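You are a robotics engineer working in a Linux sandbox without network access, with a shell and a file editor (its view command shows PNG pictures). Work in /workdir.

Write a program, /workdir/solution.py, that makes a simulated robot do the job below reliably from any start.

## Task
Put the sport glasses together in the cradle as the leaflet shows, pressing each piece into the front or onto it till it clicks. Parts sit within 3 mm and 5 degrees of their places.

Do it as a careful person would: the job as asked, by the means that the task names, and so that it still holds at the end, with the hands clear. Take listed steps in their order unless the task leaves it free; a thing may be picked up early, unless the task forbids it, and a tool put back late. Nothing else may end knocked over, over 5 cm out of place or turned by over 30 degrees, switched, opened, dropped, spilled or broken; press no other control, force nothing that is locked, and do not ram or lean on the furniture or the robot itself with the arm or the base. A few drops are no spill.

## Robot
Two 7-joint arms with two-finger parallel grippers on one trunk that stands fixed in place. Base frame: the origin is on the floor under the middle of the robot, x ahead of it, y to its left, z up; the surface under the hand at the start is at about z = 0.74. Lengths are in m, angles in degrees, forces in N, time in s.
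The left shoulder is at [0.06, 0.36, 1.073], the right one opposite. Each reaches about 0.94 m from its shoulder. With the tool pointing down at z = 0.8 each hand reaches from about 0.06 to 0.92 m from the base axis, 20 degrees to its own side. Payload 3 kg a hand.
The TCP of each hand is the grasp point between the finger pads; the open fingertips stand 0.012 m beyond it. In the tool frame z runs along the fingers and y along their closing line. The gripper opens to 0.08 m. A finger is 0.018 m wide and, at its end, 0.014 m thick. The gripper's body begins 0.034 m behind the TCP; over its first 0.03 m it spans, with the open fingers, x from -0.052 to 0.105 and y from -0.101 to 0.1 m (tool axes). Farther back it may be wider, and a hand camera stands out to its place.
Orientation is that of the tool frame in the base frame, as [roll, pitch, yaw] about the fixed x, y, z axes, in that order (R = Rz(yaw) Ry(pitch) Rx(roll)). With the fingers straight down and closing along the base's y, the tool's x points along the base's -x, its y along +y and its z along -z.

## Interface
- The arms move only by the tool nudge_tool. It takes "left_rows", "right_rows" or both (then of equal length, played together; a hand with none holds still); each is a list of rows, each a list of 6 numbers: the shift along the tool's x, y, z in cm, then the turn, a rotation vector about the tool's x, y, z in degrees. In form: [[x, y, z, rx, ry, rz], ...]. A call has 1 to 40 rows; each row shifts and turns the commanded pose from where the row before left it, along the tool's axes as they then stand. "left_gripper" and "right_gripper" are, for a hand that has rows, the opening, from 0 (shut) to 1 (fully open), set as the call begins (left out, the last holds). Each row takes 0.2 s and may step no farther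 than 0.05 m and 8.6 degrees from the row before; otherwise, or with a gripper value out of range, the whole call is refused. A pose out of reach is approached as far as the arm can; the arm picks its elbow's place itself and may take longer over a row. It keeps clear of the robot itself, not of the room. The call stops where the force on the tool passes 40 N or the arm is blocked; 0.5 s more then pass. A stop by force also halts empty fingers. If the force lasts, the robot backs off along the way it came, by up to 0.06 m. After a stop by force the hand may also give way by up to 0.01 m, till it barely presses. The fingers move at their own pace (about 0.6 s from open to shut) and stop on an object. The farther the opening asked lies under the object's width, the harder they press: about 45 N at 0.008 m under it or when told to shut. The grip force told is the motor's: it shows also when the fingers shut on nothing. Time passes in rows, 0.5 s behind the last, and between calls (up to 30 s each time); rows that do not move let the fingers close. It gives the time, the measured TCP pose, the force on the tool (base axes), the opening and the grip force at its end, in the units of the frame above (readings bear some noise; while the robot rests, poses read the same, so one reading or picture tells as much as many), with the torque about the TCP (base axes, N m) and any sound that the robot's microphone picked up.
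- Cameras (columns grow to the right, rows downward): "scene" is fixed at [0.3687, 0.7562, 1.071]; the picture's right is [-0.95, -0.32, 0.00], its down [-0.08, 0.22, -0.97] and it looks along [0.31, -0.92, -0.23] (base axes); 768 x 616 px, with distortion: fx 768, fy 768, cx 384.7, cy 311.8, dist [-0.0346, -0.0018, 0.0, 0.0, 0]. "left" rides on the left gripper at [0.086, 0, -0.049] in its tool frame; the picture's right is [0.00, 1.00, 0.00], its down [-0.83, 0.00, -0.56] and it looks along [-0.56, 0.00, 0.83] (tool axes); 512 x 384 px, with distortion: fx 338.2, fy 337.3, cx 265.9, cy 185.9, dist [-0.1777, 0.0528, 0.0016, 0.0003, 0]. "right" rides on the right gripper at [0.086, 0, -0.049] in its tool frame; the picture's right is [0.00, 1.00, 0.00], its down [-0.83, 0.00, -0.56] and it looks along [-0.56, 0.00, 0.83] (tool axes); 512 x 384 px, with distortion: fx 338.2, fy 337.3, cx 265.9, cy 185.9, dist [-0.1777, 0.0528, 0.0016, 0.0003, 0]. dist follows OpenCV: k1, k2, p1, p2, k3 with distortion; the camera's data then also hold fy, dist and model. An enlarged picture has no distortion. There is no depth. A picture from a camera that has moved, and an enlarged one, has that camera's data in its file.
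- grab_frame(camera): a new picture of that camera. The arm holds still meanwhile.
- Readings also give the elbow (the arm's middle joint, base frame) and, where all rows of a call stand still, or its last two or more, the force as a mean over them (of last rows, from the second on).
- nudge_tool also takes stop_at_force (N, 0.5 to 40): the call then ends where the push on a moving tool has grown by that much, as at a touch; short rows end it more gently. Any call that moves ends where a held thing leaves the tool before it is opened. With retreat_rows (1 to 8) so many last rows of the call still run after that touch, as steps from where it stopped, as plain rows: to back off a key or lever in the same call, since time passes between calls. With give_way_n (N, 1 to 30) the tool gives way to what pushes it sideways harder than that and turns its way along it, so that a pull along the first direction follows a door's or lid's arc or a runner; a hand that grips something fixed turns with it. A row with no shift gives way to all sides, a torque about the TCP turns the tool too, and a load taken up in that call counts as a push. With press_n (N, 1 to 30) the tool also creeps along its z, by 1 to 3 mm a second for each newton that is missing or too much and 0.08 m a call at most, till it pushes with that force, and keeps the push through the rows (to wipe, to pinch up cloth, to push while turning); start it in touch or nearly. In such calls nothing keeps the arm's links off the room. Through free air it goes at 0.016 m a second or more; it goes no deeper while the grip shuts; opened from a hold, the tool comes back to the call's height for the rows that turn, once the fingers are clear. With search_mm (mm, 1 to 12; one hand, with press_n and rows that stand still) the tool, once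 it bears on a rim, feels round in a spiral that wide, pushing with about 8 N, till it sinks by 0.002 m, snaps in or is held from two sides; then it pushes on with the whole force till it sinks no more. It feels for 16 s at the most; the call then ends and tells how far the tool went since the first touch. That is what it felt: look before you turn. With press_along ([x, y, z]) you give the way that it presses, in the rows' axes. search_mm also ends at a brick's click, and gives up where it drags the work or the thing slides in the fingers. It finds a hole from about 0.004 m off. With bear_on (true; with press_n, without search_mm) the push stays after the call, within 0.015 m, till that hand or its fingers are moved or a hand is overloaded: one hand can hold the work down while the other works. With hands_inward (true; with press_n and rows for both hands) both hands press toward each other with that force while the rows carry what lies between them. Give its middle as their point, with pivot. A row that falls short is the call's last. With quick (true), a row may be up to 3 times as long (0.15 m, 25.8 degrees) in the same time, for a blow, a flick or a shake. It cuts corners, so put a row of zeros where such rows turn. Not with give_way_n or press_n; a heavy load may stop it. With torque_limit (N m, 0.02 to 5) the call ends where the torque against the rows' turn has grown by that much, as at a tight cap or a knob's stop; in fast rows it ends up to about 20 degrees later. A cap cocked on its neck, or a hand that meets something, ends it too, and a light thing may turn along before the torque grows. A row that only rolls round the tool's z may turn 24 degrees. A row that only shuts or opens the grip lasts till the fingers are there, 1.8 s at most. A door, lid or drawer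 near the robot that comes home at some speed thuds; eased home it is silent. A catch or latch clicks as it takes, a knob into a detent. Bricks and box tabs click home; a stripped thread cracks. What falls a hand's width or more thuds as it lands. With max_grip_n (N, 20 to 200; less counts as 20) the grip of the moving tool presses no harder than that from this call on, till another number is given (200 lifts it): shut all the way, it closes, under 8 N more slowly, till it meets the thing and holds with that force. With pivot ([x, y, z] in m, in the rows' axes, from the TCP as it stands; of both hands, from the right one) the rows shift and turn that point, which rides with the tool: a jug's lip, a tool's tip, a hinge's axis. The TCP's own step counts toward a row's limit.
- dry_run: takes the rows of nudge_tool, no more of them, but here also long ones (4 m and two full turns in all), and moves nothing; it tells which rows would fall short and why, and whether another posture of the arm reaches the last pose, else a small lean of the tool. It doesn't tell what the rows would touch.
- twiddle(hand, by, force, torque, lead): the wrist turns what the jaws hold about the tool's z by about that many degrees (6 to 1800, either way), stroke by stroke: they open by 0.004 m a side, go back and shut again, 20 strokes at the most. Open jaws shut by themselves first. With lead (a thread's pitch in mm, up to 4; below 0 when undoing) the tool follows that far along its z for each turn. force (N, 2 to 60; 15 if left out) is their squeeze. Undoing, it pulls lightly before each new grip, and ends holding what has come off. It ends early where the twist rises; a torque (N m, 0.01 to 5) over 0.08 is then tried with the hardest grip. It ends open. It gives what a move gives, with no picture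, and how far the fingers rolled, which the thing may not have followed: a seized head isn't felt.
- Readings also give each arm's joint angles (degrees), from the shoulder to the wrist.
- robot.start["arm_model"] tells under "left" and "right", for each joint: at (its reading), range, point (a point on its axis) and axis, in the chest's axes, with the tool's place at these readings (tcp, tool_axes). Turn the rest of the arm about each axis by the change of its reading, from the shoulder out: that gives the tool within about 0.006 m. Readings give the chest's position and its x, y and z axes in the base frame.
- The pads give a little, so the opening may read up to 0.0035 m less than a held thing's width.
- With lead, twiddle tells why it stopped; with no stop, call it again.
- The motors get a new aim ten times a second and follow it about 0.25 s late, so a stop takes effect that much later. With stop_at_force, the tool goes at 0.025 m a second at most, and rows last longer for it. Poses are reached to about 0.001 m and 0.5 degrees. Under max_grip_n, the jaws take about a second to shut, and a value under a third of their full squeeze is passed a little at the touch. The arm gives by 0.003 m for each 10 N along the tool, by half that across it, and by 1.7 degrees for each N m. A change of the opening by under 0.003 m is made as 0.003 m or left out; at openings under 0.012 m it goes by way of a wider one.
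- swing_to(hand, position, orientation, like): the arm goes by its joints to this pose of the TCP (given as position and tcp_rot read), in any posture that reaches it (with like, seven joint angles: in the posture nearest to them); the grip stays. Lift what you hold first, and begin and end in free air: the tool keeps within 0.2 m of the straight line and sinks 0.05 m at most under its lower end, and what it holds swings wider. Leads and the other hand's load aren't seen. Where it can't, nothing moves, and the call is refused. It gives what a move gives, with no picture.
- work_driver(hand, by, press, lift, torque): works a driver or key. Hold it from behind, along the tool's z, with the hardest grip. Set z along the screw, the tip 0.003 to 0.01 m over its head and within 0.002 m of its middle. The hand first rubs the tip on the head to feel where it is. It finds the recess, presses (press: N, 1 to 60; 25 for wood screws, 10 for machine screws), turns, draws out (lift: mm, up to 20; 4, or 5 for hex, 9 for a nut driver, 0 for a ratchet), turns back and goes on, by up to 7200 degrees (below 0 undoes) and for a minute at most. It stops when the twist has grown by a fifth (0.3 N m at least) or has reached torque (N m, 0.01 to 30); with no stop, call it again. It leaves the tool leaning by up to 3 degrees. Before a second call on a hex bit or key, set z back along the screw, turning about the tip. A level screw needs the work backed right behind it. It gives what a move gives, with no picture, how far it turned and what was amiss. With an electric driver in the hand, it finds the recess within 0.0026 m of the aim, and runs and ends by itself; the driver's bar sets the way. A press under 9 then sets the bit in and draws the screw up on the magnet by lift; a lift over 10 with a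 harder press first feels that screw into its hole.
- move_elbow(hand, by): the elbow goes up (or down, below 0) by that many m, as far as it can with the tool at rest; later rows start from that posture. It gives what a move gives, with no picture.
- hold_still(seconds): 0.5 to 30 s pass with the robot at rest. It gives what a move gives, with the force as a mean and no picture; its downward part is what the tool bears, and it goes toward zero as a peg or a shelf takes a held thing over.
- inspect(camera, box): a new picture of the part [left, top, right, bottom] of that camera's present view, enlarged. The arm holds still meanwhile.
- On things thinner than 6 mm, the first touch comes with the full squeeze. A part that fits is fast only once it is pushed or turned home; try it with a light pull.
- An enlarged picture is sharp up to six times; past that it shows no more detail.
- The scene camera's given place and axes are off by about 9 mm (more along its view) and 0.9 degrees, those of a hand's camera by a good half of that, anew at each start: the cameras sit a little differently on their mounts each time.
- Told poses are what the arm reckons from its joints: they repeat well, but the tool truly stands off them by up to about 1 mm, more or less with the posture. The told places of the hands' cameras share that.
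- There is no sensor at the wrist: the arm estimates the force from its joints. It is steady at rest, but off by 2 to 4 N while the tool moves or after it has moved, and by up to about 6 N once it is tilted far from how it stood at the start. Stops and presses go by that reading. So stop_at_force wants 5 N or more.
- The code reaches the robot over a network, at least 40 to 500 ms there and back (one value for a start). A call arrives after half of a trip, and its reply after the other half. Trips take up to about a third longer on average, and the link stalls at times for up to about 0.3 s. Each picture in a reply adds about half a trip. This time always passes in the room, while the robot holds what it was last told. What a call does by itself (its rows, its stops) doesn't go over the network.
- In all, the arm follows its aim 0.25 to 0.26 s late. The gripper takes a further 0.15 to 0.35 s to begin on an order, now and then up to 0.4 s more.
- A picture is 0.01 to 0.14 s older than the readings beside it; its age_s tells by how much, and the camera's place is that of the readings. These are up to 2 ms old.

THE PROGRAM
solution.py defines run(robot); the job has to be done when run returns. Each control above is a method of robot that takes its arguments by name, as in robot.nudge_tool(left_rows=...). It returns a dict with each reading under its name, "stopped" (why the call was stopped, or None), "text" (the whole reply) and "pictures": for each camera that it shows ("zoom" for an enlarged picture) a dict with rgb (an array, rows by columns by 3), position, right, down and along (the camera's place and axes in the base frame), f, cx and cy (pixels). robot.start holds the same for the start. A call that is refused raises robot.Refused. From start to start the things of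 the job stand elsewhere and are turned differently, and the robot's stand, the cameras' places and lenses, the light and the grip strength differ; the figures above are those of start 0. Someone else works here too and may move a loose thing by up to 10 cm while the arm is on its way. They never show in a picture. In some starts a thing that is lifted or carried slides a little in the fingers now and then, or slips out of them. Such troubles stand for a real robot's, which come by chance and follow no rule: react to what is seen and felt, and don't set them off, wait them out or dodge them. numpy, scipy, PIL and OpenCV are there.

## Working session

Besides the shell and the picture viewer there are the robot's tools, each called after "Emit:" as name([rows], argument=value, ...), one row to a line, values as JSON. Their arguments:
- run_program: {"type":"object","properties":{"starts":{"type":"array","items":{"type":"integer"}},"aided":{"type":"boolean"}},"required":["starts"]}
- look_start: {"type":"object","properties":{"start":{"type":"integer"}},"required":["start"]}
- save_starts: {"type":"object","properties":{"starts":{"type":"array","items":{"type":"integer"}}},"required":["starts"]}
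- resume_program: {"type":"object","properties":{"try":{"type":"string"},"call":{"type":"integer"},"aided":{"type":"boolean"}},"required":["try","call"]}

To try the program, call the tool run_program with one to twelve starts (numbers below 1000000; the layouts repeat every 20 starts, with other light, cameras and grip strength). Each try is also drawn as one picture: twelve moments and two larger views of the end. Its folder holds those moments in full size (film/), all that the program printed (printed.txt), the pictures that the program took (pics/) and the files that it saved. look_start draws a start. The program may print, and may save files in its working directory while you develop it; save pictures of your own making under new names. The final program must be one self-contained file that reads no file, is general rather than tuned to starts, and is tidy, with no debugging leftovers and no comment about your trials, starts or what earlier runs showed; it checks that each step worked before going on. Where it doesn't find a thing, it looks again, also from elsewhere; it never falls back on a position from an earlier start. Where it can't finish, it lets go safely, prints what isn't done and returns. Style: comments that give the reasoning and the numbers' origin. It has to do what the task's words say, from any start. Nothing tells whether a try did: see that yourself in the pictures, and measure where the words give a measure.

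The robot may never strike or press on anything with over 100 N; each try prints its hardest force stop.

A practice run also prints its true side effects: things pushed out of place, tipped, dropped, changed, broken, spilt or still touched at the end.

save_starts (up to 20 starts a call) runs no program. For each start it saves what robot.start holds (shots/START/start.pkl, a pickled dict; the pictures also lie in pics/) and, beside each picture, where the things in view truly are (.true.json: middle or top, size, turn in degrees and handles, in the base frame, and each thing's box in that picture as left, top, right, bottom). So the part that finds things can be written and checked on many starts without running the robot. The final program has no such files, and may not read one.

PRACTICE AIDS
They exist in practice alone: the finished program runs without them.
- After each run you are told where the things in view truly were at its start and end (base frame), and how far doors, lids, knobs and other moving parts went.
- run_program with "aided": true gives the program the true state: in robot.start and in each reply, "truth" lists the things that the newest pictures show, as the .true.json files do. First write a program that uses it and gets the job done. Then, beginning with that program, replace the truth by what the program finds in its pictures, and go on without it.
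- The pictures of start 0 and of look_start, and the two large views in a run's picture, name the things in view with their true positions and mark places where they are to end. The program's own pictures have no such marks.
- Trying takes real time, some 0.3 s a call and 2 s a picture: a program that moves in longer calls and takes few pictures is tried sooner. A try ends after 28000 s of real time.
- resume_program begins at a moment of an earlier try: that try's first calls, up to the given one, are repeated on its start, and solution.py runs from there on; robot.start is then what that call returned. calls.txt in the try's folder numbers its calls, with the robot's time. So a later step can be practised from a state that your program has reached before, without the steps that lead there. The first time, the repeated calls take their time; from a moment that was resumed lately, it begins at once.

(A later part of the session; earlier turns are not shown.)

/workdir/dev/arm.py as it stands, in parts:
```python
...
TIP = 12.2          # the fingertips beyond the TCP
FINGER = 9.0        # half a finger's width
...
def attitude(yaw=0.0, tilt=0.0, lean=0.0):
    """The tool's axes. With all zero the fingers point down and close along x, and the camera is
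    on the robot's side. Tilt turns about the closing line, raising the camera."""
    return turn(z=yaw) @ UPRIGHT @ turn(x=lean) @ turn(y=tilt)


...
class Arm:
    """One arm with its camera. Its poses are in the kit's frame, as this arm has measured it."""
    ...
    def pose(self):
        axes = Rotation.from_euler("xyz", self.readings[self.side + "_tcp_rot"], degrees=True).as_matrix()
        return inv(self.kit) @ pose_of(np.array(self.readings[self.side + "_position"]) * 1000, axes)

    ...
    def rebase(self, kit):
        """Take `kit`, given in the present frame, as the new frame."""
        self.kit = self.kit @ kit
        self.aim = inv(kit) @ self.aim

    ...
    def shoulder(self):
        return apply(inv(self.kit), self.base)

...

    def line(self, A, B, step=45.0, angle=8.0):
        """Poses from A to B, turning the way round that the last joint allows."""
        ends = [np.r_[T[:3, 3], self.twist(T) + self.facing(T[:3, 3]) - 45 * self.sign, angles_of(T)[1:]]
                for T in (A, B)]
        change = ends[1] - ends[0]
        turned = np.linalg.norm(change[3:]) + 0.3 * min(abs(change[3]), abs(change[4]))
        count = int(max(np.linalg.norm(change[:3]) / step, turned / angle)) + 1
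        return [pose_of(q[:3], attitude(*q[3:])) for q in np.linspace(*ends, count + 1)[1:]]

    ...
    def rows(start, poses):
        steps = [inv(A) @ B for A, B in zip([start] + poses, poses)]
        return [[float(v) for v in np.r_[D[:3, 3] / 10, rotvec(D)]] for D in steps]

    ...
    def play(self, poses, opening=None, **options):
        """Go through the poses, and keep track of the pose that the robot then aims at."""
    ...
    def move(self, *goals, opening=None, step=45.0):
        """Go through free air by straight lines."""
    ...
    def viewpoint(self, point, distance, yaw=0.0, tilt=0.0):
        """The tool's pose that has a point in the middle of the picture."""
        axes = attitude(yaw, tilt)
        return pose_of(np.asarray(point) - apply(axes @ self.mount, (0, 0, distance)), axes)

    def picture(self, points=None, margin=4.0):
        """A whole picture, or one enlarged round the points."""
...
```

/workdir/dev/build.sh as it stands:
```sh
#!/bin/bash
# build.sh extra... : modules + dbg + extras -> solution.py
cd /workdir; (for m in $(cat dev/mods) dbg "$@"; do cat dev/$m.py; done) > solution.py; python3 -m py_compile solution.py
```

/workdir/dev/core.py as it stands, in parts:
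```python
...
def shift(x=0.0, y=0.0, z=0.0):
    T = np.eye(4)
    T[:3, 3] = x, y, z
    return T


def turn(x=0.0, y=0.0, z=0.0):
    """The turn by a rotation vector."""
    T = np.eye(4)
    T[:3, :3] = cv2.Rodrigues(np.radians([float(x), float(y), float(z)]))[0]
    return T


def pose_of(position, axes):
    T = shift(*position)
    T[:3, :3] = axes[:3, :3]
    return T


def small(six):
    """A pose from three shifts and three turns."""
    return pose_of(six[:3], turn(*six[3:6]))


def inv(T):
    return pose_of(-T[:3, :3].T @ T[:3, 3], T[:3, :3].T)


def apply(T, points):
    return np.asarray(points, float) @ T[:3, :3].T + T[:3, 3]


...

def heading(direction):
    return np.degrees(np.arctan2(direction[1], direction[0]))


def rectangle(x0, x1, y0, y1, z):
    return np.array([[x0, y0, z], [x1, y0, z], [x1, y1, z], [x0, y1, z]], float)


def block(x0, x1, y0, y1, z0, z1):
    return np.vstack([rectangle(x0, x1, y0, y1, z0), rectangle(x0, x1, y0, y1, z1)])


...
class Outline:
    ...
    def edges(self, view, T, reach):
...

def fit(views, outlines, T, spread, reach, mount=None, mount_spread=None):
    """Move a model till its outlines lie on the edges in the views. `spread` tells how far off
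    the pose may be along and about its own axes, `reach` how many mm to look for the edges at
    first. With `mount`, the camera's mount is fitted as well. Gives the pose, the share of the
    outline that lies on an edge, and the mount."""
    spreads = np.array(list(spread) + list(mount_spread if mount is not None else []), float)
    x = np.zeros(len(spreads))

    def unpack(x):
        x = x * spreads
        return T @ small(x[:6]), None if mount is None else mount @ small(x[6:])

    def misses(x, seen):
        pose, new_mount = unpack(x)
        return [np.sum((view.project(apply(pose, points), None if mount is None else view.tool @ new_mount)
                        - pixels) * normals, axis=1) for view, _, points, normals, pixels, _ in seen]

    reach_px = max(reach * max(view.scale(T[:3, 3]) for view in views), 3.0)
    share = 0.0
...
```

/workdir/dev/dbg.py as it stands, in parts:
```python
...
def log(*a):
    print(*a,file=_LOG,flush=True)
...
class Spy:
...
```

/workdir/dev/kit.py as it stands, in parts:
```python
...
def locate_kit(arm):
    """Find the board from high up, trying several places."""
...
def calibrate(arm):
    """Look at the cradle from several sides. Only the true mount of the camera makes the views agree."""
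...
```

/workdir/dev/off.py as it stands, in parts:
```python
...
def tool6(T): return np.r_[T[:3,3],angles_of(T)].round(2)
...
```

```bash
cd /workdir/dev; python3 - <<'E'
s=open('core.py').read()
s=s.replace('''def fit(views, outlines, T, spread, reach, mount=None, mount_spread=None):
    """Move a model till its outlines lie on the edges in the views. `spread` tells how far off
    the pose may be along and about its own axes, `reach`''','''def fit(views, outlines, T, spread, reach, mount=None, mount_spread=None, axes=np.eye(4)):
    """Move a model till its outlines lie on the edges in the views. `spread` tells how far off
    the pose may be along and about the axes, `reach`''')
s=s.replace('''    x = np.zeros(len(spreads))

''','''    x = np.zeros(len(spreads))
    pivot = pose_of(T[:3, 3], axes)
    rest = inv(pivot) @ T

''').replace("return T @ small(x[:6]), None","return pivot @ small(x[:6]) @ rest, None")
s=s.replace('''def heading(direction):''','''def raised(T, height):
    return shift(z=height) @ T


def unit(vectors):
    return vectors / (np.linalg.norm(vectors, axis=-1, keepdims=True) + 1e-12)


def heading(direction):''')
open('core.py','w').write(s)
E
cat > room.py <<'E'


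# ---------------------------------------------------------------- keeping clear
# Things and hands are stacks of boxes. A box is the matrix that maps the cube -1..1 onto it.

def box(x0, x1, y0, y1, z0, z1):
    half = np.abs([x1 - x0, y1 - y0, z1 - z0]) / 2
    return shift((x0 + x1) / 2, (y0 + y1) / 2, (z0 + z1) / 2) @ np.diag([*half, 1.0])


def mirrored(boxes, axis=0):
    flip = np.eye(4)
    flip[axis, axis] = -1
    return [*boxes, *(flip @ np.array(boxes))]


def clearance(mine, others, shifts=np.zeros((1, 3)), enough=10.0):
    """The least gap between two stacks of boxes, for each of some shifts of the first.
    Two boxes are apart if they are so along a normal of a face or of two edges."""
    A, B = np.asarray(mine), np.asarray(others)
    normals = unit(B[:, :3, :3].swapaxes(1, 2))
    rough = (np.abs(np.einsum("bki,abi->abk", normals, A[:, None, :3, 3] - B[None, :, :3, 3]))
             - np.abs(normals[None] @ A[:, None, :3, :3]).sum(-1) - np.linalg.norm(B[:, :3, :3], axis=1))
    a, b = np.nonzero(rough.max(-1) < enough + np.linalg.norm(shifts, axis=1).max())
    if not len(a):
        return np.full(len(shifts), enough)
    A, B, theirs = A[a], B[b], normals[b]
    own = unit(A[:, :3, :3].swapaxes(1, 2))
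    crossed = np.cross(own[:, :, None], theirs[:, None]).reshape(-1, 9, 3) + 1e-6 * theirs[:, :1]
    normals = np.concatenate([own, theirs, unit(crossed)], axis=1)
    extent = np.abs(normals @ A[:, :3, :3]).sum(-1) + np.abs(normals @ B[:, :3, :3]).sum(-1)
    apart = np.abs(normals @ ((A[:, :3, 3] - B[:, :3, 3])[:, :, None] + shifts.T)) - extent[:, :, None]
    return np.minimum(apart.max(1).min(0), enough)


# The hand in tool axes, as measured by touch and in pictures, with 3 mm of air added: its body in two
# steps, the box behind it, the camera in two steps, the camera's rod and the flange.
HAND = [box(-26, 26, -105, 105, -55, -31), box(-35, 35, -105, 105, -103, -52), box(-55.5, -20, -24, 24, -80, -44),
        box(69, 101, -18, 18, -85, -47.5), box(90, 111, -18, 18, -88, -56), box(20, 80, -10, 10, -112, -60),
        box(-58, 58, -58, 58, -170, -100)]


def fingers(opening):
    inner = opening / 2
    return mirrored([box(-FINGER, FINGER, inner, inner + 15.5, -6, TIP),
                     box(-12, 12, inner + 7, inner + 29, -36, -6)], axis=1)
E
python3 - <<'E'
s=open('arm.py').read()
s=s.replace('''    def line(self, A, B,''','''    def wrist(self, T):
        """The pose of the last link: 207 mm behind the TCP, with x toward the shoulder."""
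        at = apply(T, (0, 0, -207))
        side = unit(np.cross(T[:3, 2], (self.shoulder() - at) * (1, 1, 0)))
        return pose_of(at, np.column_stack([np.cross(side, T[:3, 2]), side, T[:3, 2]]))

    def strain(self, T):
        """A rough cost of a pose, infinite if it is clearly out of reach. The stretched arm has its
        wrist joint, which lies 88 mm beside the tool's axis, 719 mm from the shoulder."""
        stretch = np.linalg.norm(apply(self.wrist(T), (88, 0, 0)) - self.shoulder())
        twist = self.twist(T)
        if not 260 < stretch < 706 or abs(twist) > 150 or T[2, 2] > -0.4:
            return np.inf
        return (max(stretch - 650, 0) / 40) ** 2 + (twist / 150) ** 4 + ((twist - 45 * self.sign) / 200) ** 2

    def boxes(self, T, opening, load=()):
        return [*(T @ np.array([*fingers(opening), *HAND, *load])), self.wrist(T) @ box(-55, 135, -70, 70, -60, 55)]

    def reaches(self, *goals):
        poses = [T for A, B in zip((self.aim,) + goals, goals) for T in self.line(A, B, 400, 45)]
        try:
            reply = self.robot.dry_run(**{self.side + "_rows": self.rows(self.aim, poses)})
        except self.robot.Refused:
            return False
        return not any("fall short" in key for key in reply)

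    def line(self, A, B,''')
open('arm.py','w').write(s)
E
echo "core room arm kit parts" > mods
cat > e10.py <<'E'
def run(robot):
    robot=Spy(robot); rd=dict(robot.start)
    L,R=Arm(robot,'left',rd),Arm(robot,'right',rd)
    P=lambda x,y,z,*a: pose_of((x,y,z),attitude(*a))
    def park(a): a.move(P(-a.sign*400,-250,450))
    def zcal(a):
        a.move(P(-40,5,80),P(-40,5,13+TIP+8),opening=0); a.play(a.line(a.aim,P(-40,5,13+TIP-5),.8),stop_at_force=5)
        dz=a.pose()[2,3]-13-TIP; log('dz',dz); a.rebase(shift(z=dz)); a.mount=shift(z=-dz)@a.mount
        a.move(P(-40,5,200),opening=80)
    def survey(a):
        a.move(a.viewpoint((50-a.sign*40,-25,0),520,0,17))
        for u in (-180,50,280):
            for v in (-115,105): a.picture(rectangle(u-130,u+130,v-120,v+120,0))
        a.picture()
    park(R); k=locate_kit(L); L.rebase(k); calibrate(L); zcal(L); survey(L); tr=_TRUTH[0]; park(L)
    R.rebase(inv(R.kit)@L.kit); calibrate(R); zcal(R); survey(R)
    room=[box(-295,900,-225,500,-40,0),box(-95,95,-45,45,0,20),box(-250,-95,60,140,0,25),box(-255,-115,-38,5,13,16),box(140,160,85,103,0,133),box(210,230,85,103,0,133),
      box(140,145,4,26,0,44),box(225,230,4,26,0,44),shift(0,165,-9)@turn(x=-30)@box(-260,700,0,40,0,300),box(-900,-335,-60,400,0,110)]
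    things=[(t['name'],apply(inv(R.kit),np.array(t['centre'])*1000)) for t in tr if t['name'] in('nose pad','brow pad','ear grip')]
    print(len(things))
    for a in (R,L):
        for name,p in things:
            if (p[0]>20)!=(a is R): continue
            dirs=[]
            for k in range(3):
                C=[]
                for yaw,tilt,d in itertools.product(range(-180,180,30),(-18,0,20),(160,230,320)):
                    T=a.viewpoint(p,d,yaw,tilt); r=unit((T@a.mount)[:3,3]-p)
                    if all(r@q<.7 for q in dirs): C.append((a.strain(T)+d/60+abs(tilt+10)/40,len(C),T,r))
                for c,_,T,r in sorted(C):
                    if c>20: break
                    top=max(T[2,3],a.aim[2,3])
                    for h in (top,200,260):
                        way=[raised(a.aim,max(h-a.aim[2,3],0)),raised(T,max(h-T[2,3],0)),T]
                        ps=[X for A,B in zip([a.aim]+way,way) for X in a.line(A,B,20)]
                        ok=clearance(a.boxes(T,80),room)[0]>5 and clearance([b for X in ps for b in a.boxes(X,80)],room)[0]>4
                        if ok: break
                    if ok and a.reaches(*way):
                        a.move(*way); v=a.picture(p+block(-1,1,-1,1,-.3,.3)*(12 if name[0]=='n' else 24)); dirs.append(r)
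                        log('PART',name[0],*p.round(1),v.name[1:]); break
                    elif ok: log('unreachable',tool6(T),c)
        a.move(raised(a.aim,max(230-a.aim[2,3],0))); park(a)
    print(time.time()-_T0)
E
./build.sh e10
```

```text
(no output)
```

Emit:
run_program(starts=[13,6,10,16], aided=true)

```text
start 13: the program ran to its end; ended at 130 s after 104 calls; force stops 0; side effects: none; picture: runs/014_start13/film.png
truly, at the start (base frame, m): frame front middle [0.757, 0.081, 0.767], turned -93.0 degrees; left mirror lens middle [0.64, 0.058, 0.764], turned -93.0 degrees; nose pad middle [0.579, 0.047, 0.753], turned 34.0 degrees; brow pad middle [0.812, -0.22, 0.744], turned -77.0 degrees; side shield middle [0.652, -0.314, 0.772], turned -93.0 degrees; left sport temple middle [0.731, -0.312, 0.816], turned -93.0 degrees; ear grip middle [0.572, -0.01, 0.753], turned 150.0 degrees; right mirror lens middle [0.644, 0.142, 0.764], turned -93.0 degrees; nose pad middle [0.459, 0.144, 0.749], turned 177.0 degrees; brow pad middle [0.422, -0.334, 0.744], turned -85.0 degrees; side shield middle [0.656, -0.228, 0.772], turned -93.0 degrees; right sport temple middle [0.735, -0.238, 0.816], turned -93.0 degrees; ear grip middle [0.757, -0.079, 0.753], turned 19.0 degrees; nose rest middle [0.697, 0.286, 0.776], turned -93.0 degrees; nose rest middle [0.757, 0.283, 0.776], turned -93.0 degrees; brown mailer left inner wall middle [0.574, -0.403, 0.741], turned to 0.0 degrees (shut 90.0, open 0.0)
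truly, at the end (base frame, m): frame front middle [0.757, 0.081, 0.767], turned -93.0 degrees; left mirror lens middle [0.64, 0.058, 0.764], turned -93.0 degrees; nose pad middle [0.579, 0.047, 0.753], turned 35.0 degrees; brow pad middle [0.812, -0.22, 0.744], turned -77.0 degrees; side shield middle [0.652, -0.314, 0.772], turned -93.0 degrees; left sport temple middle [0.731, -0.312, 0.816], turned -93.0 degrees; ear grip middle [0.572, -0.01, 0.753], turned 151.0 degrees; right mirror lens middle [0.644, 0.142, 0.764], turned -93.0 degrees; nose pad middle [0.459, 0.144, 0.749], turned 177.0 degrees; brow pad middle [0.422, -0.334, 0.744], turned -85.0 degrees; side shield middle [0.656, -0.228, 0.772], turned -93.0 degrees; right sport temple middle [0.735, -0.238, 0.816], turned -93.0 degrees; ear grip middle [0.757, -0.079, 0.753], turned 19.0 degrees
truly, parts that move: brown mailer left inner wall turns from 90 (shut) to 0 (open) degrees: 0 at the start, 0 to 0 on the way, 0 at the end; brown mailer left lid wing turns from 90 (shut) to 0 (open) degrees: 0 at the start, 0 to 0 on the way, 0 at the end; brown mailer left back ear turns from 90 (shut) to 0 (open) degrees: 0 at the start, 0 to 0 on the way, 0 at the end; brown mailer left front ear turns from 90 (shut) to 0 (open) degrees: -0 at the start, -0 to -0 on the way, -0 at the end; brown mailer left wall top turns from 90 (shut) to 0 (open) degrees: 0 at the start, 0 to 0 on the way, 0 at the end
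6
85.58256077766418

start 6: the program ran to its end; ended at 162 s after 104 calls; force stops 0; side effects: none; picture: runs/014_start6/film.png
truly, at the start (base frame, m): frame front middle [0.723, 0.263, 0.767], turned -91.0 degrees; left mirror lens middle [0.606, 0.236, 0.764], turned -91.0 degrees; nose pad middle [0.436, 0.211, 0.753], turned -3.0 degrees; brow pad middle [0.431, -0.175, 0.751], turned -49.0 degrees; side shield middle [0.627, -0.135, 0.772], turned -91.0 degrees; left sport temple middle [0.707, -0.132, 0.816], turned -91.0 degrees; ear grip middle [0.662, -0.128, 0.753], turned 71.0 degrees; right mirror lens middle [0.608, 0.321, 0.764], turned -91.0 degrees; nose pad middle [0.703, 0.095, 0.753], turned -33.0 degrees; brow pad middle [0.504, -0.162, 0.753], turned -172.0 degrees; side shield middle [0.629, -0.049, 0.772], turned -91.0 degrees; right sport temple middle [0.709, -0.057, 0.816], turned -91.0 degrees; ear grip middle [0.46, -0.018, 0.753], turned -74.0 degrees; glazing cradle middle [0.619, 0.093, 0.759], turned -91.0 degrees; glasses job board middle [0.594, 0.094, 0.754], turned -91.0 degrees; brown mailer left inner wall middle [0.552, -0.226, 0.741], turned to 0.0 degrees (shut 90.0, open 0.0)
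truly, at the end (base frame, m): frame front middle [0.723, 0.263, 0.767], turned -91.0 degrees; left mirror lens middle [0.606, 0.236, 0.764], turned -91.0 degrees; nose pad middle [0.436, 0.211, 0.753], turned -3.0 degrees; brow pad middle [0.431, -0.175, 0.751], turned -49.0 degrees; side shield middle [0.627, -0.135, 0.772], turned -91.0 degrees; left sport temple middle [0.707, -0.131, 0.816], turned -91.0 degrees; ear grip middle [0.662, -0.128, 0.753], turned 71.0 degrees; right mirror lens middle [0.608, 0.321, 0.764], turned -91.0 degrees; nose pad middle [0.703, 0.095, 0.753], turned -34.0 degrees; brow pad middle [0.504, -0.162, 0.753], turned -172.0 degrees; side shield middle [0.629, -0.049, 0.772], turned -91.0 degrees; right sport temple middle [0.709, -0.057, 0.816], turned -91.0 degrees; ear grip middle [0.46, -0.018, 0.753], turned -74.0 degrees
truly, parts that move: brown mailer left inner wall turns from 90 (shut) to 0 (open) degrees: 0 at the start, 0 to 0 on the way, 0 at the end; brown mailer left front ear turns from 90 (shut) to 0 (open) degrees: -0 at the start, -0 to -0 on the way, -0 at the end; brown mailer left wall top turns from 90 (shut) to 0 (open) degrees: 0 at the start, 0 to 0 on the way, 0 at the end; brown mailer left back ear turns from 90 (shut) to 0 (open) degrees: 0 at the start, 0 to 0 on the way, 0 at the end; brown mailer left outer wall turns from 90 (shut) to 0 (open) degrees: -0 at the start, -0 to -0 on the way, -0 at the end
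6
102.21738123893738

start 10: the program ran to its end; ended at 133 s after 104 calls; force stops 0; side effects: none; picture: runs/014_start10/film.png
truly, at the start (base frame, m): frame front middle [0.669, 0.131, 0.767], turned -94.0 degrees; left mirror lens middle [0.551, 0.109, 0.764], turned -94.0 degrees; nose pad middle [0.604, 0.162, 0.753], turned -35.0 degrees; brow pad middle [0.591, -0.362, 0.744], turned 37.0 degrees; side shield middle [0.556, -0.263, 0.772], turned -94.0 degrees; left sport temple middle [0.636, -0.262, 0.816], turned -94.0 degrees; ear grip middle [0.389, -0.319, 0.746], turned 95.0 degrees; right mirror lens middle [0.557, 0.194, 0.764], turned -94.0 degrees; nose pad middle [0.469, 0.078, 0.753], turned -37.0 degrees; brow pad middle [0.38, -0.172, 0.753], turned -119.0 degrees; side shield middle [0.562, -0.177, 0.772], turned -94.0 degrees; right sport temple middle [0.641, -0.188, 0.816], turned -94.0 degrees; ear grip middle [0.704, -0.169, 0.75], turned -1.0 degrees; glazing cradle middle [0.558, -0.034, 0.759], turned -94.0 degrees; glasses job board middle [0.533, -0.032, 0.754], turned -94.0 degrees; brown mailer left back ear middle [0.521, -0.428, 0.741], turned to 0.0 degrees (shut 90.0, open 0.0)
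truly, at the end (base frame, m): frame front middle [0.669, 0.131, 0.767], turned -94.0 degrees; left mirror lens middle [0.551, 0.109, 0.764], turned -94.0 degrees; nose pad middle [0.604, 0.162, 0.753], turned -36.0 degrees; brow pad middle [0.591, -0.362, 0.744], turned 37.0 degrees; side shield middle [0.556, -0.263, 0.772], turned -94.0 degrees; left sport temple middle [0.636, -0.262, 0.816], turned -94.0 degrees; ear grip middle [0.389, -0.319, 0.746], turned 95.0 degrees; right mirror lens middle [0.557, 0.194, 0.764], turned -94.0 degrees; nose pad middle [0.469, 0.078, 0.753], turned -38.0 degrees; brow pad middle [0.38, -0.172, 0.753], turned -119.0 degrees; side shield middle [0.562, -0.177, 0.772], turned -94.0 degrees; right sport temple middle [0.641, -0.188, 0.816], turned -94.0 degrees; ear grip middle [0.704, -0.169, 0.75], turned -1.0 degrees
truly, parts that move: brown mailer left back ear turns from 90 (shut) to 0 (open) degrees: 0 at the start, 0 to 0 on the way, 0 at the end; brown mailer left inner wall turns from 90 (shut) to 0 (open) degrees: 0 at the start, 0 to 0 on the way, 0 at the end; brown mailer left lid wing turns from 90 (shut) to 0 (open) degrees: 0 at the start, 0 to 0 on the way, 0 at the end; brown mailer left wall top turns from 90 (shut) to 0 (open) degrees: 0 at the start, 0 to 0 on the way, 0 at the end; brown mailer lid turns from 90 (shut) to 0 (open) degrees: -0 at the start, -0 to -0 on the way, -0 at the end; brown mailer left outer wall turns from 90 (shut) to 0 (open) degrees: -0 at the start, -0 to -0 on the way, -0 at the end
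6
90.6671495437622

start 16: the program ran to its end; ended at 130 s after 104 calls; force stops 0; side effects: none; picture: runs/014_start16/film.png
truly, at the start (base frame, m): frame front middle [0.799, 0.218, 0.767], turned -94.0 degrees; left mirror lens middle [0.681, 0.196, 0.764], turned -94.0 degrees; nose pad middle [0.553, -0.002, 0.753], turned 8.0 degrees; brow pad middle [0.485, 0.006, 0.752], turned -6.0 degrees; side shield middle [0.685, -0.176, 0.772], turned -94.0 degrees; left sport temple middle [0.765, -0.175, 0.816], turned -94.0 degrees; ear grip middle [0.603, 0.141, 0.753], turned -66.0 degrees; right mirror lens middle [0.687, 0.281, 0.764], turned -94.0 degrees; nose pad middle [0.488, 0.25, 0.744], turned 27.0 degrees; brow pad middle [0.534, -0.266, 0.747], turned 102.0 degrees; side shield middle [0.691, -0.09, 0.772], turned -94.0 degrees; right sport temple middle [0.77, -0.101, 0.816], turned -94.0 degrees; ear grip middle [0.762, 0.042, 0.753], turned -95.0 degrees; brown mailer left inner wall middle [0.574, -0.28, 0.741], turned to 0.0 degrees (shut 90.0, open 0.0); brown mailer left wall top middle [0.574, -0.314, 0.741], turned to 0.0 degrees (shut 90.0, open 0.0); brown mailer left outer wall middle [0.574, -0.349, 0.741], turned to -0.0 degrees (shut 90.0, open 0.0)
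truly, at the end (base frame, m): frame front middle [0.799, 0.218, 0.767], turned -94.0 degrees; left mirror lens middle [0.681, 0.196, 0.764], turned -94.0 degrees; nose pad middle [0.553, -0.002, 0.753], turned 9.0 degrees; brow pad middle [0.485, 0.006, 0.752], turned -6.0 degrees; side shield middle [0.685, -0.176, 0.772], turned -94.0 degrees; left sport temple middle [0.765, -0.175, 0.816], turned -94.0 degrees; ear grip middle [0.603, 0.141, 0.753], turned -67.0 degrees; right mirror lens middle [0.687, 0.281, 0.764], turned -94.0 degrees; nose pad middle [0.488, 0.25, 0.744], turned 27.0 degrees; brow pad middle [0.534, -0.266, 0.747], turned 102.0 degrees; side shield middle [0.691, -0.09, 0.772], turned -94.0 degrees; right sport temple middle [0.77, -0.101, 0.816], turned -94.0 degrees; ear grip middle [0.762, 0.042, 0.753], turned -96.0 degrees
truly, parts that move: brown mailer left inner wall turns from 90 (shut) to 0 (open) degrees: 0 at the start, 0 to 0 on the way, 0 at the end; brown mailer left wall top turns from 90 (shut) to 0 (open) degrees: 0 at the start, 0 to 0 on the way, 0 at the end; brown mailer left outer wall turns from 90 (shut) to 0 (open) degrees: -0 at the start, -0 to -0 on the way, -0 at the end; brown mailer left front ear turns from 90 (shut) to 0 (open) degrees: -0 at the start, -0 to -0 on the way, -0 at the end
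6
87.38369727134705
```

```bash
cd /workdir; grep -h "unreach\|^dz" runs/01[4-7]*/log.txt | head -40; grep -c PART runs/01[4-7]*/log.txt
```

```text
dz -0.5262914492299835
dz 1.140184606260778
dz 0.7135259817927597
dz 0.49243736078419786
dz 0.6450970823232645
dz -0.22848518078439994
dz 0.744829584305581
dz -1.6444156596954365
runs/014_start10/log.txt:18
runs/014_start13/log.txt:18
runs/014_start16/log.txt:18
runs/014_start6/log.txt:18
```

```bash
cd /workdir; ls dev; cat dev/mods; cat dev/build.sh
```

```text
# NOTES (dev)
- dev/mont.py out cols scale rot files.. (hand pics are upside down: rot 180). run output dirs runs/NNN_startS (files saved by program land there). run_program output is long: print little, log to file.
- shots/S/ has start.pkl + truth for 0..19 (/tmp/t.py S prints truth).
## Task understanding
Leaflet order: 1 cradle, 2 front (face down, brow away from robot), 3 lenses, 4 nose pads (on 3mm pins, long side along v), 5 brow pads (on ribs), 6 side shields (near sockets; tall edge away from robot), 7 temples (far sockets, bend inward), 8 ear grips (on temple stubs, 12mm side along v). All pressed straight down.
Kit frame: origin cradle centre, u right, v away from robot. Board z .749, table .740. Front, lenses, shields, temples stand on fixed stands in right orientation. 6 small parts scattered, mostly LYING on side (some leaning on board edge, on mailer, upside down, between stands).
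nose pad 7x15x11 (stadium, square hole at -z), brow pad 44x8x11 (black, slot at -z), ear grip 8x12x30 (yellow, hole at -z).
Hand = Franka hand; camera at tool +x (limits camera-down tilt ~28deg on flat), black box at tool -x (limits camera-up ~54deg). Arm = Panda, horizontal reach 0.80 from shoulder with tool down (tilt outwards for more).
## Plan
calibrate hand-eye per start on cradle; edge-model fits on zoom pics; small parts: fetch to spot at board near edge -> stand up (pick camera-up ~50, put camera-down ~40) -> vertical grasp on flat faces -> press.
dev/t.py S prints truth. Scatter repeats every 20 starts. Kit layout (mm, u,v): front centre(-172.5,99.5) z.761-.774; lenses (-227.5,-16.4)[goes to u<0 seat],(-142.7,-16.3) z.763-.765; shields bbox centre (142,13.7),(228,13.7) z.751-.792; temples bbox (147.5,93)[goes to u<0],(222.2,93) z.751-.881; board u+-265, v -195..145; cradle 190x90.
arm.py
base.py
build.sh
cal2.py
cal6L.pkl
cal_off.py
core.py
dbg.py
e1.py
e10.py
e2.py
e3.py
e4.py
e5.py
e6.py
e7.py
e8.py
e9.py
g1.py
g2.py
g3.py
g4.py
g5.py
g6.py
g7.py
g8.py
kit.py
mods
mont.py
off.py
parts.py
rect0.py
room.py
t.py
tb.py
core room arm kit parts
#!/bin/bash
# build.sh extra... : modules + dbg + extras -> solution.py
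cd /workdir; (for m in $(cat dev/mods) dbg "$@"; do cat dev/$m.py; done) > solution.py; python3 -m py_compile solution.py
```

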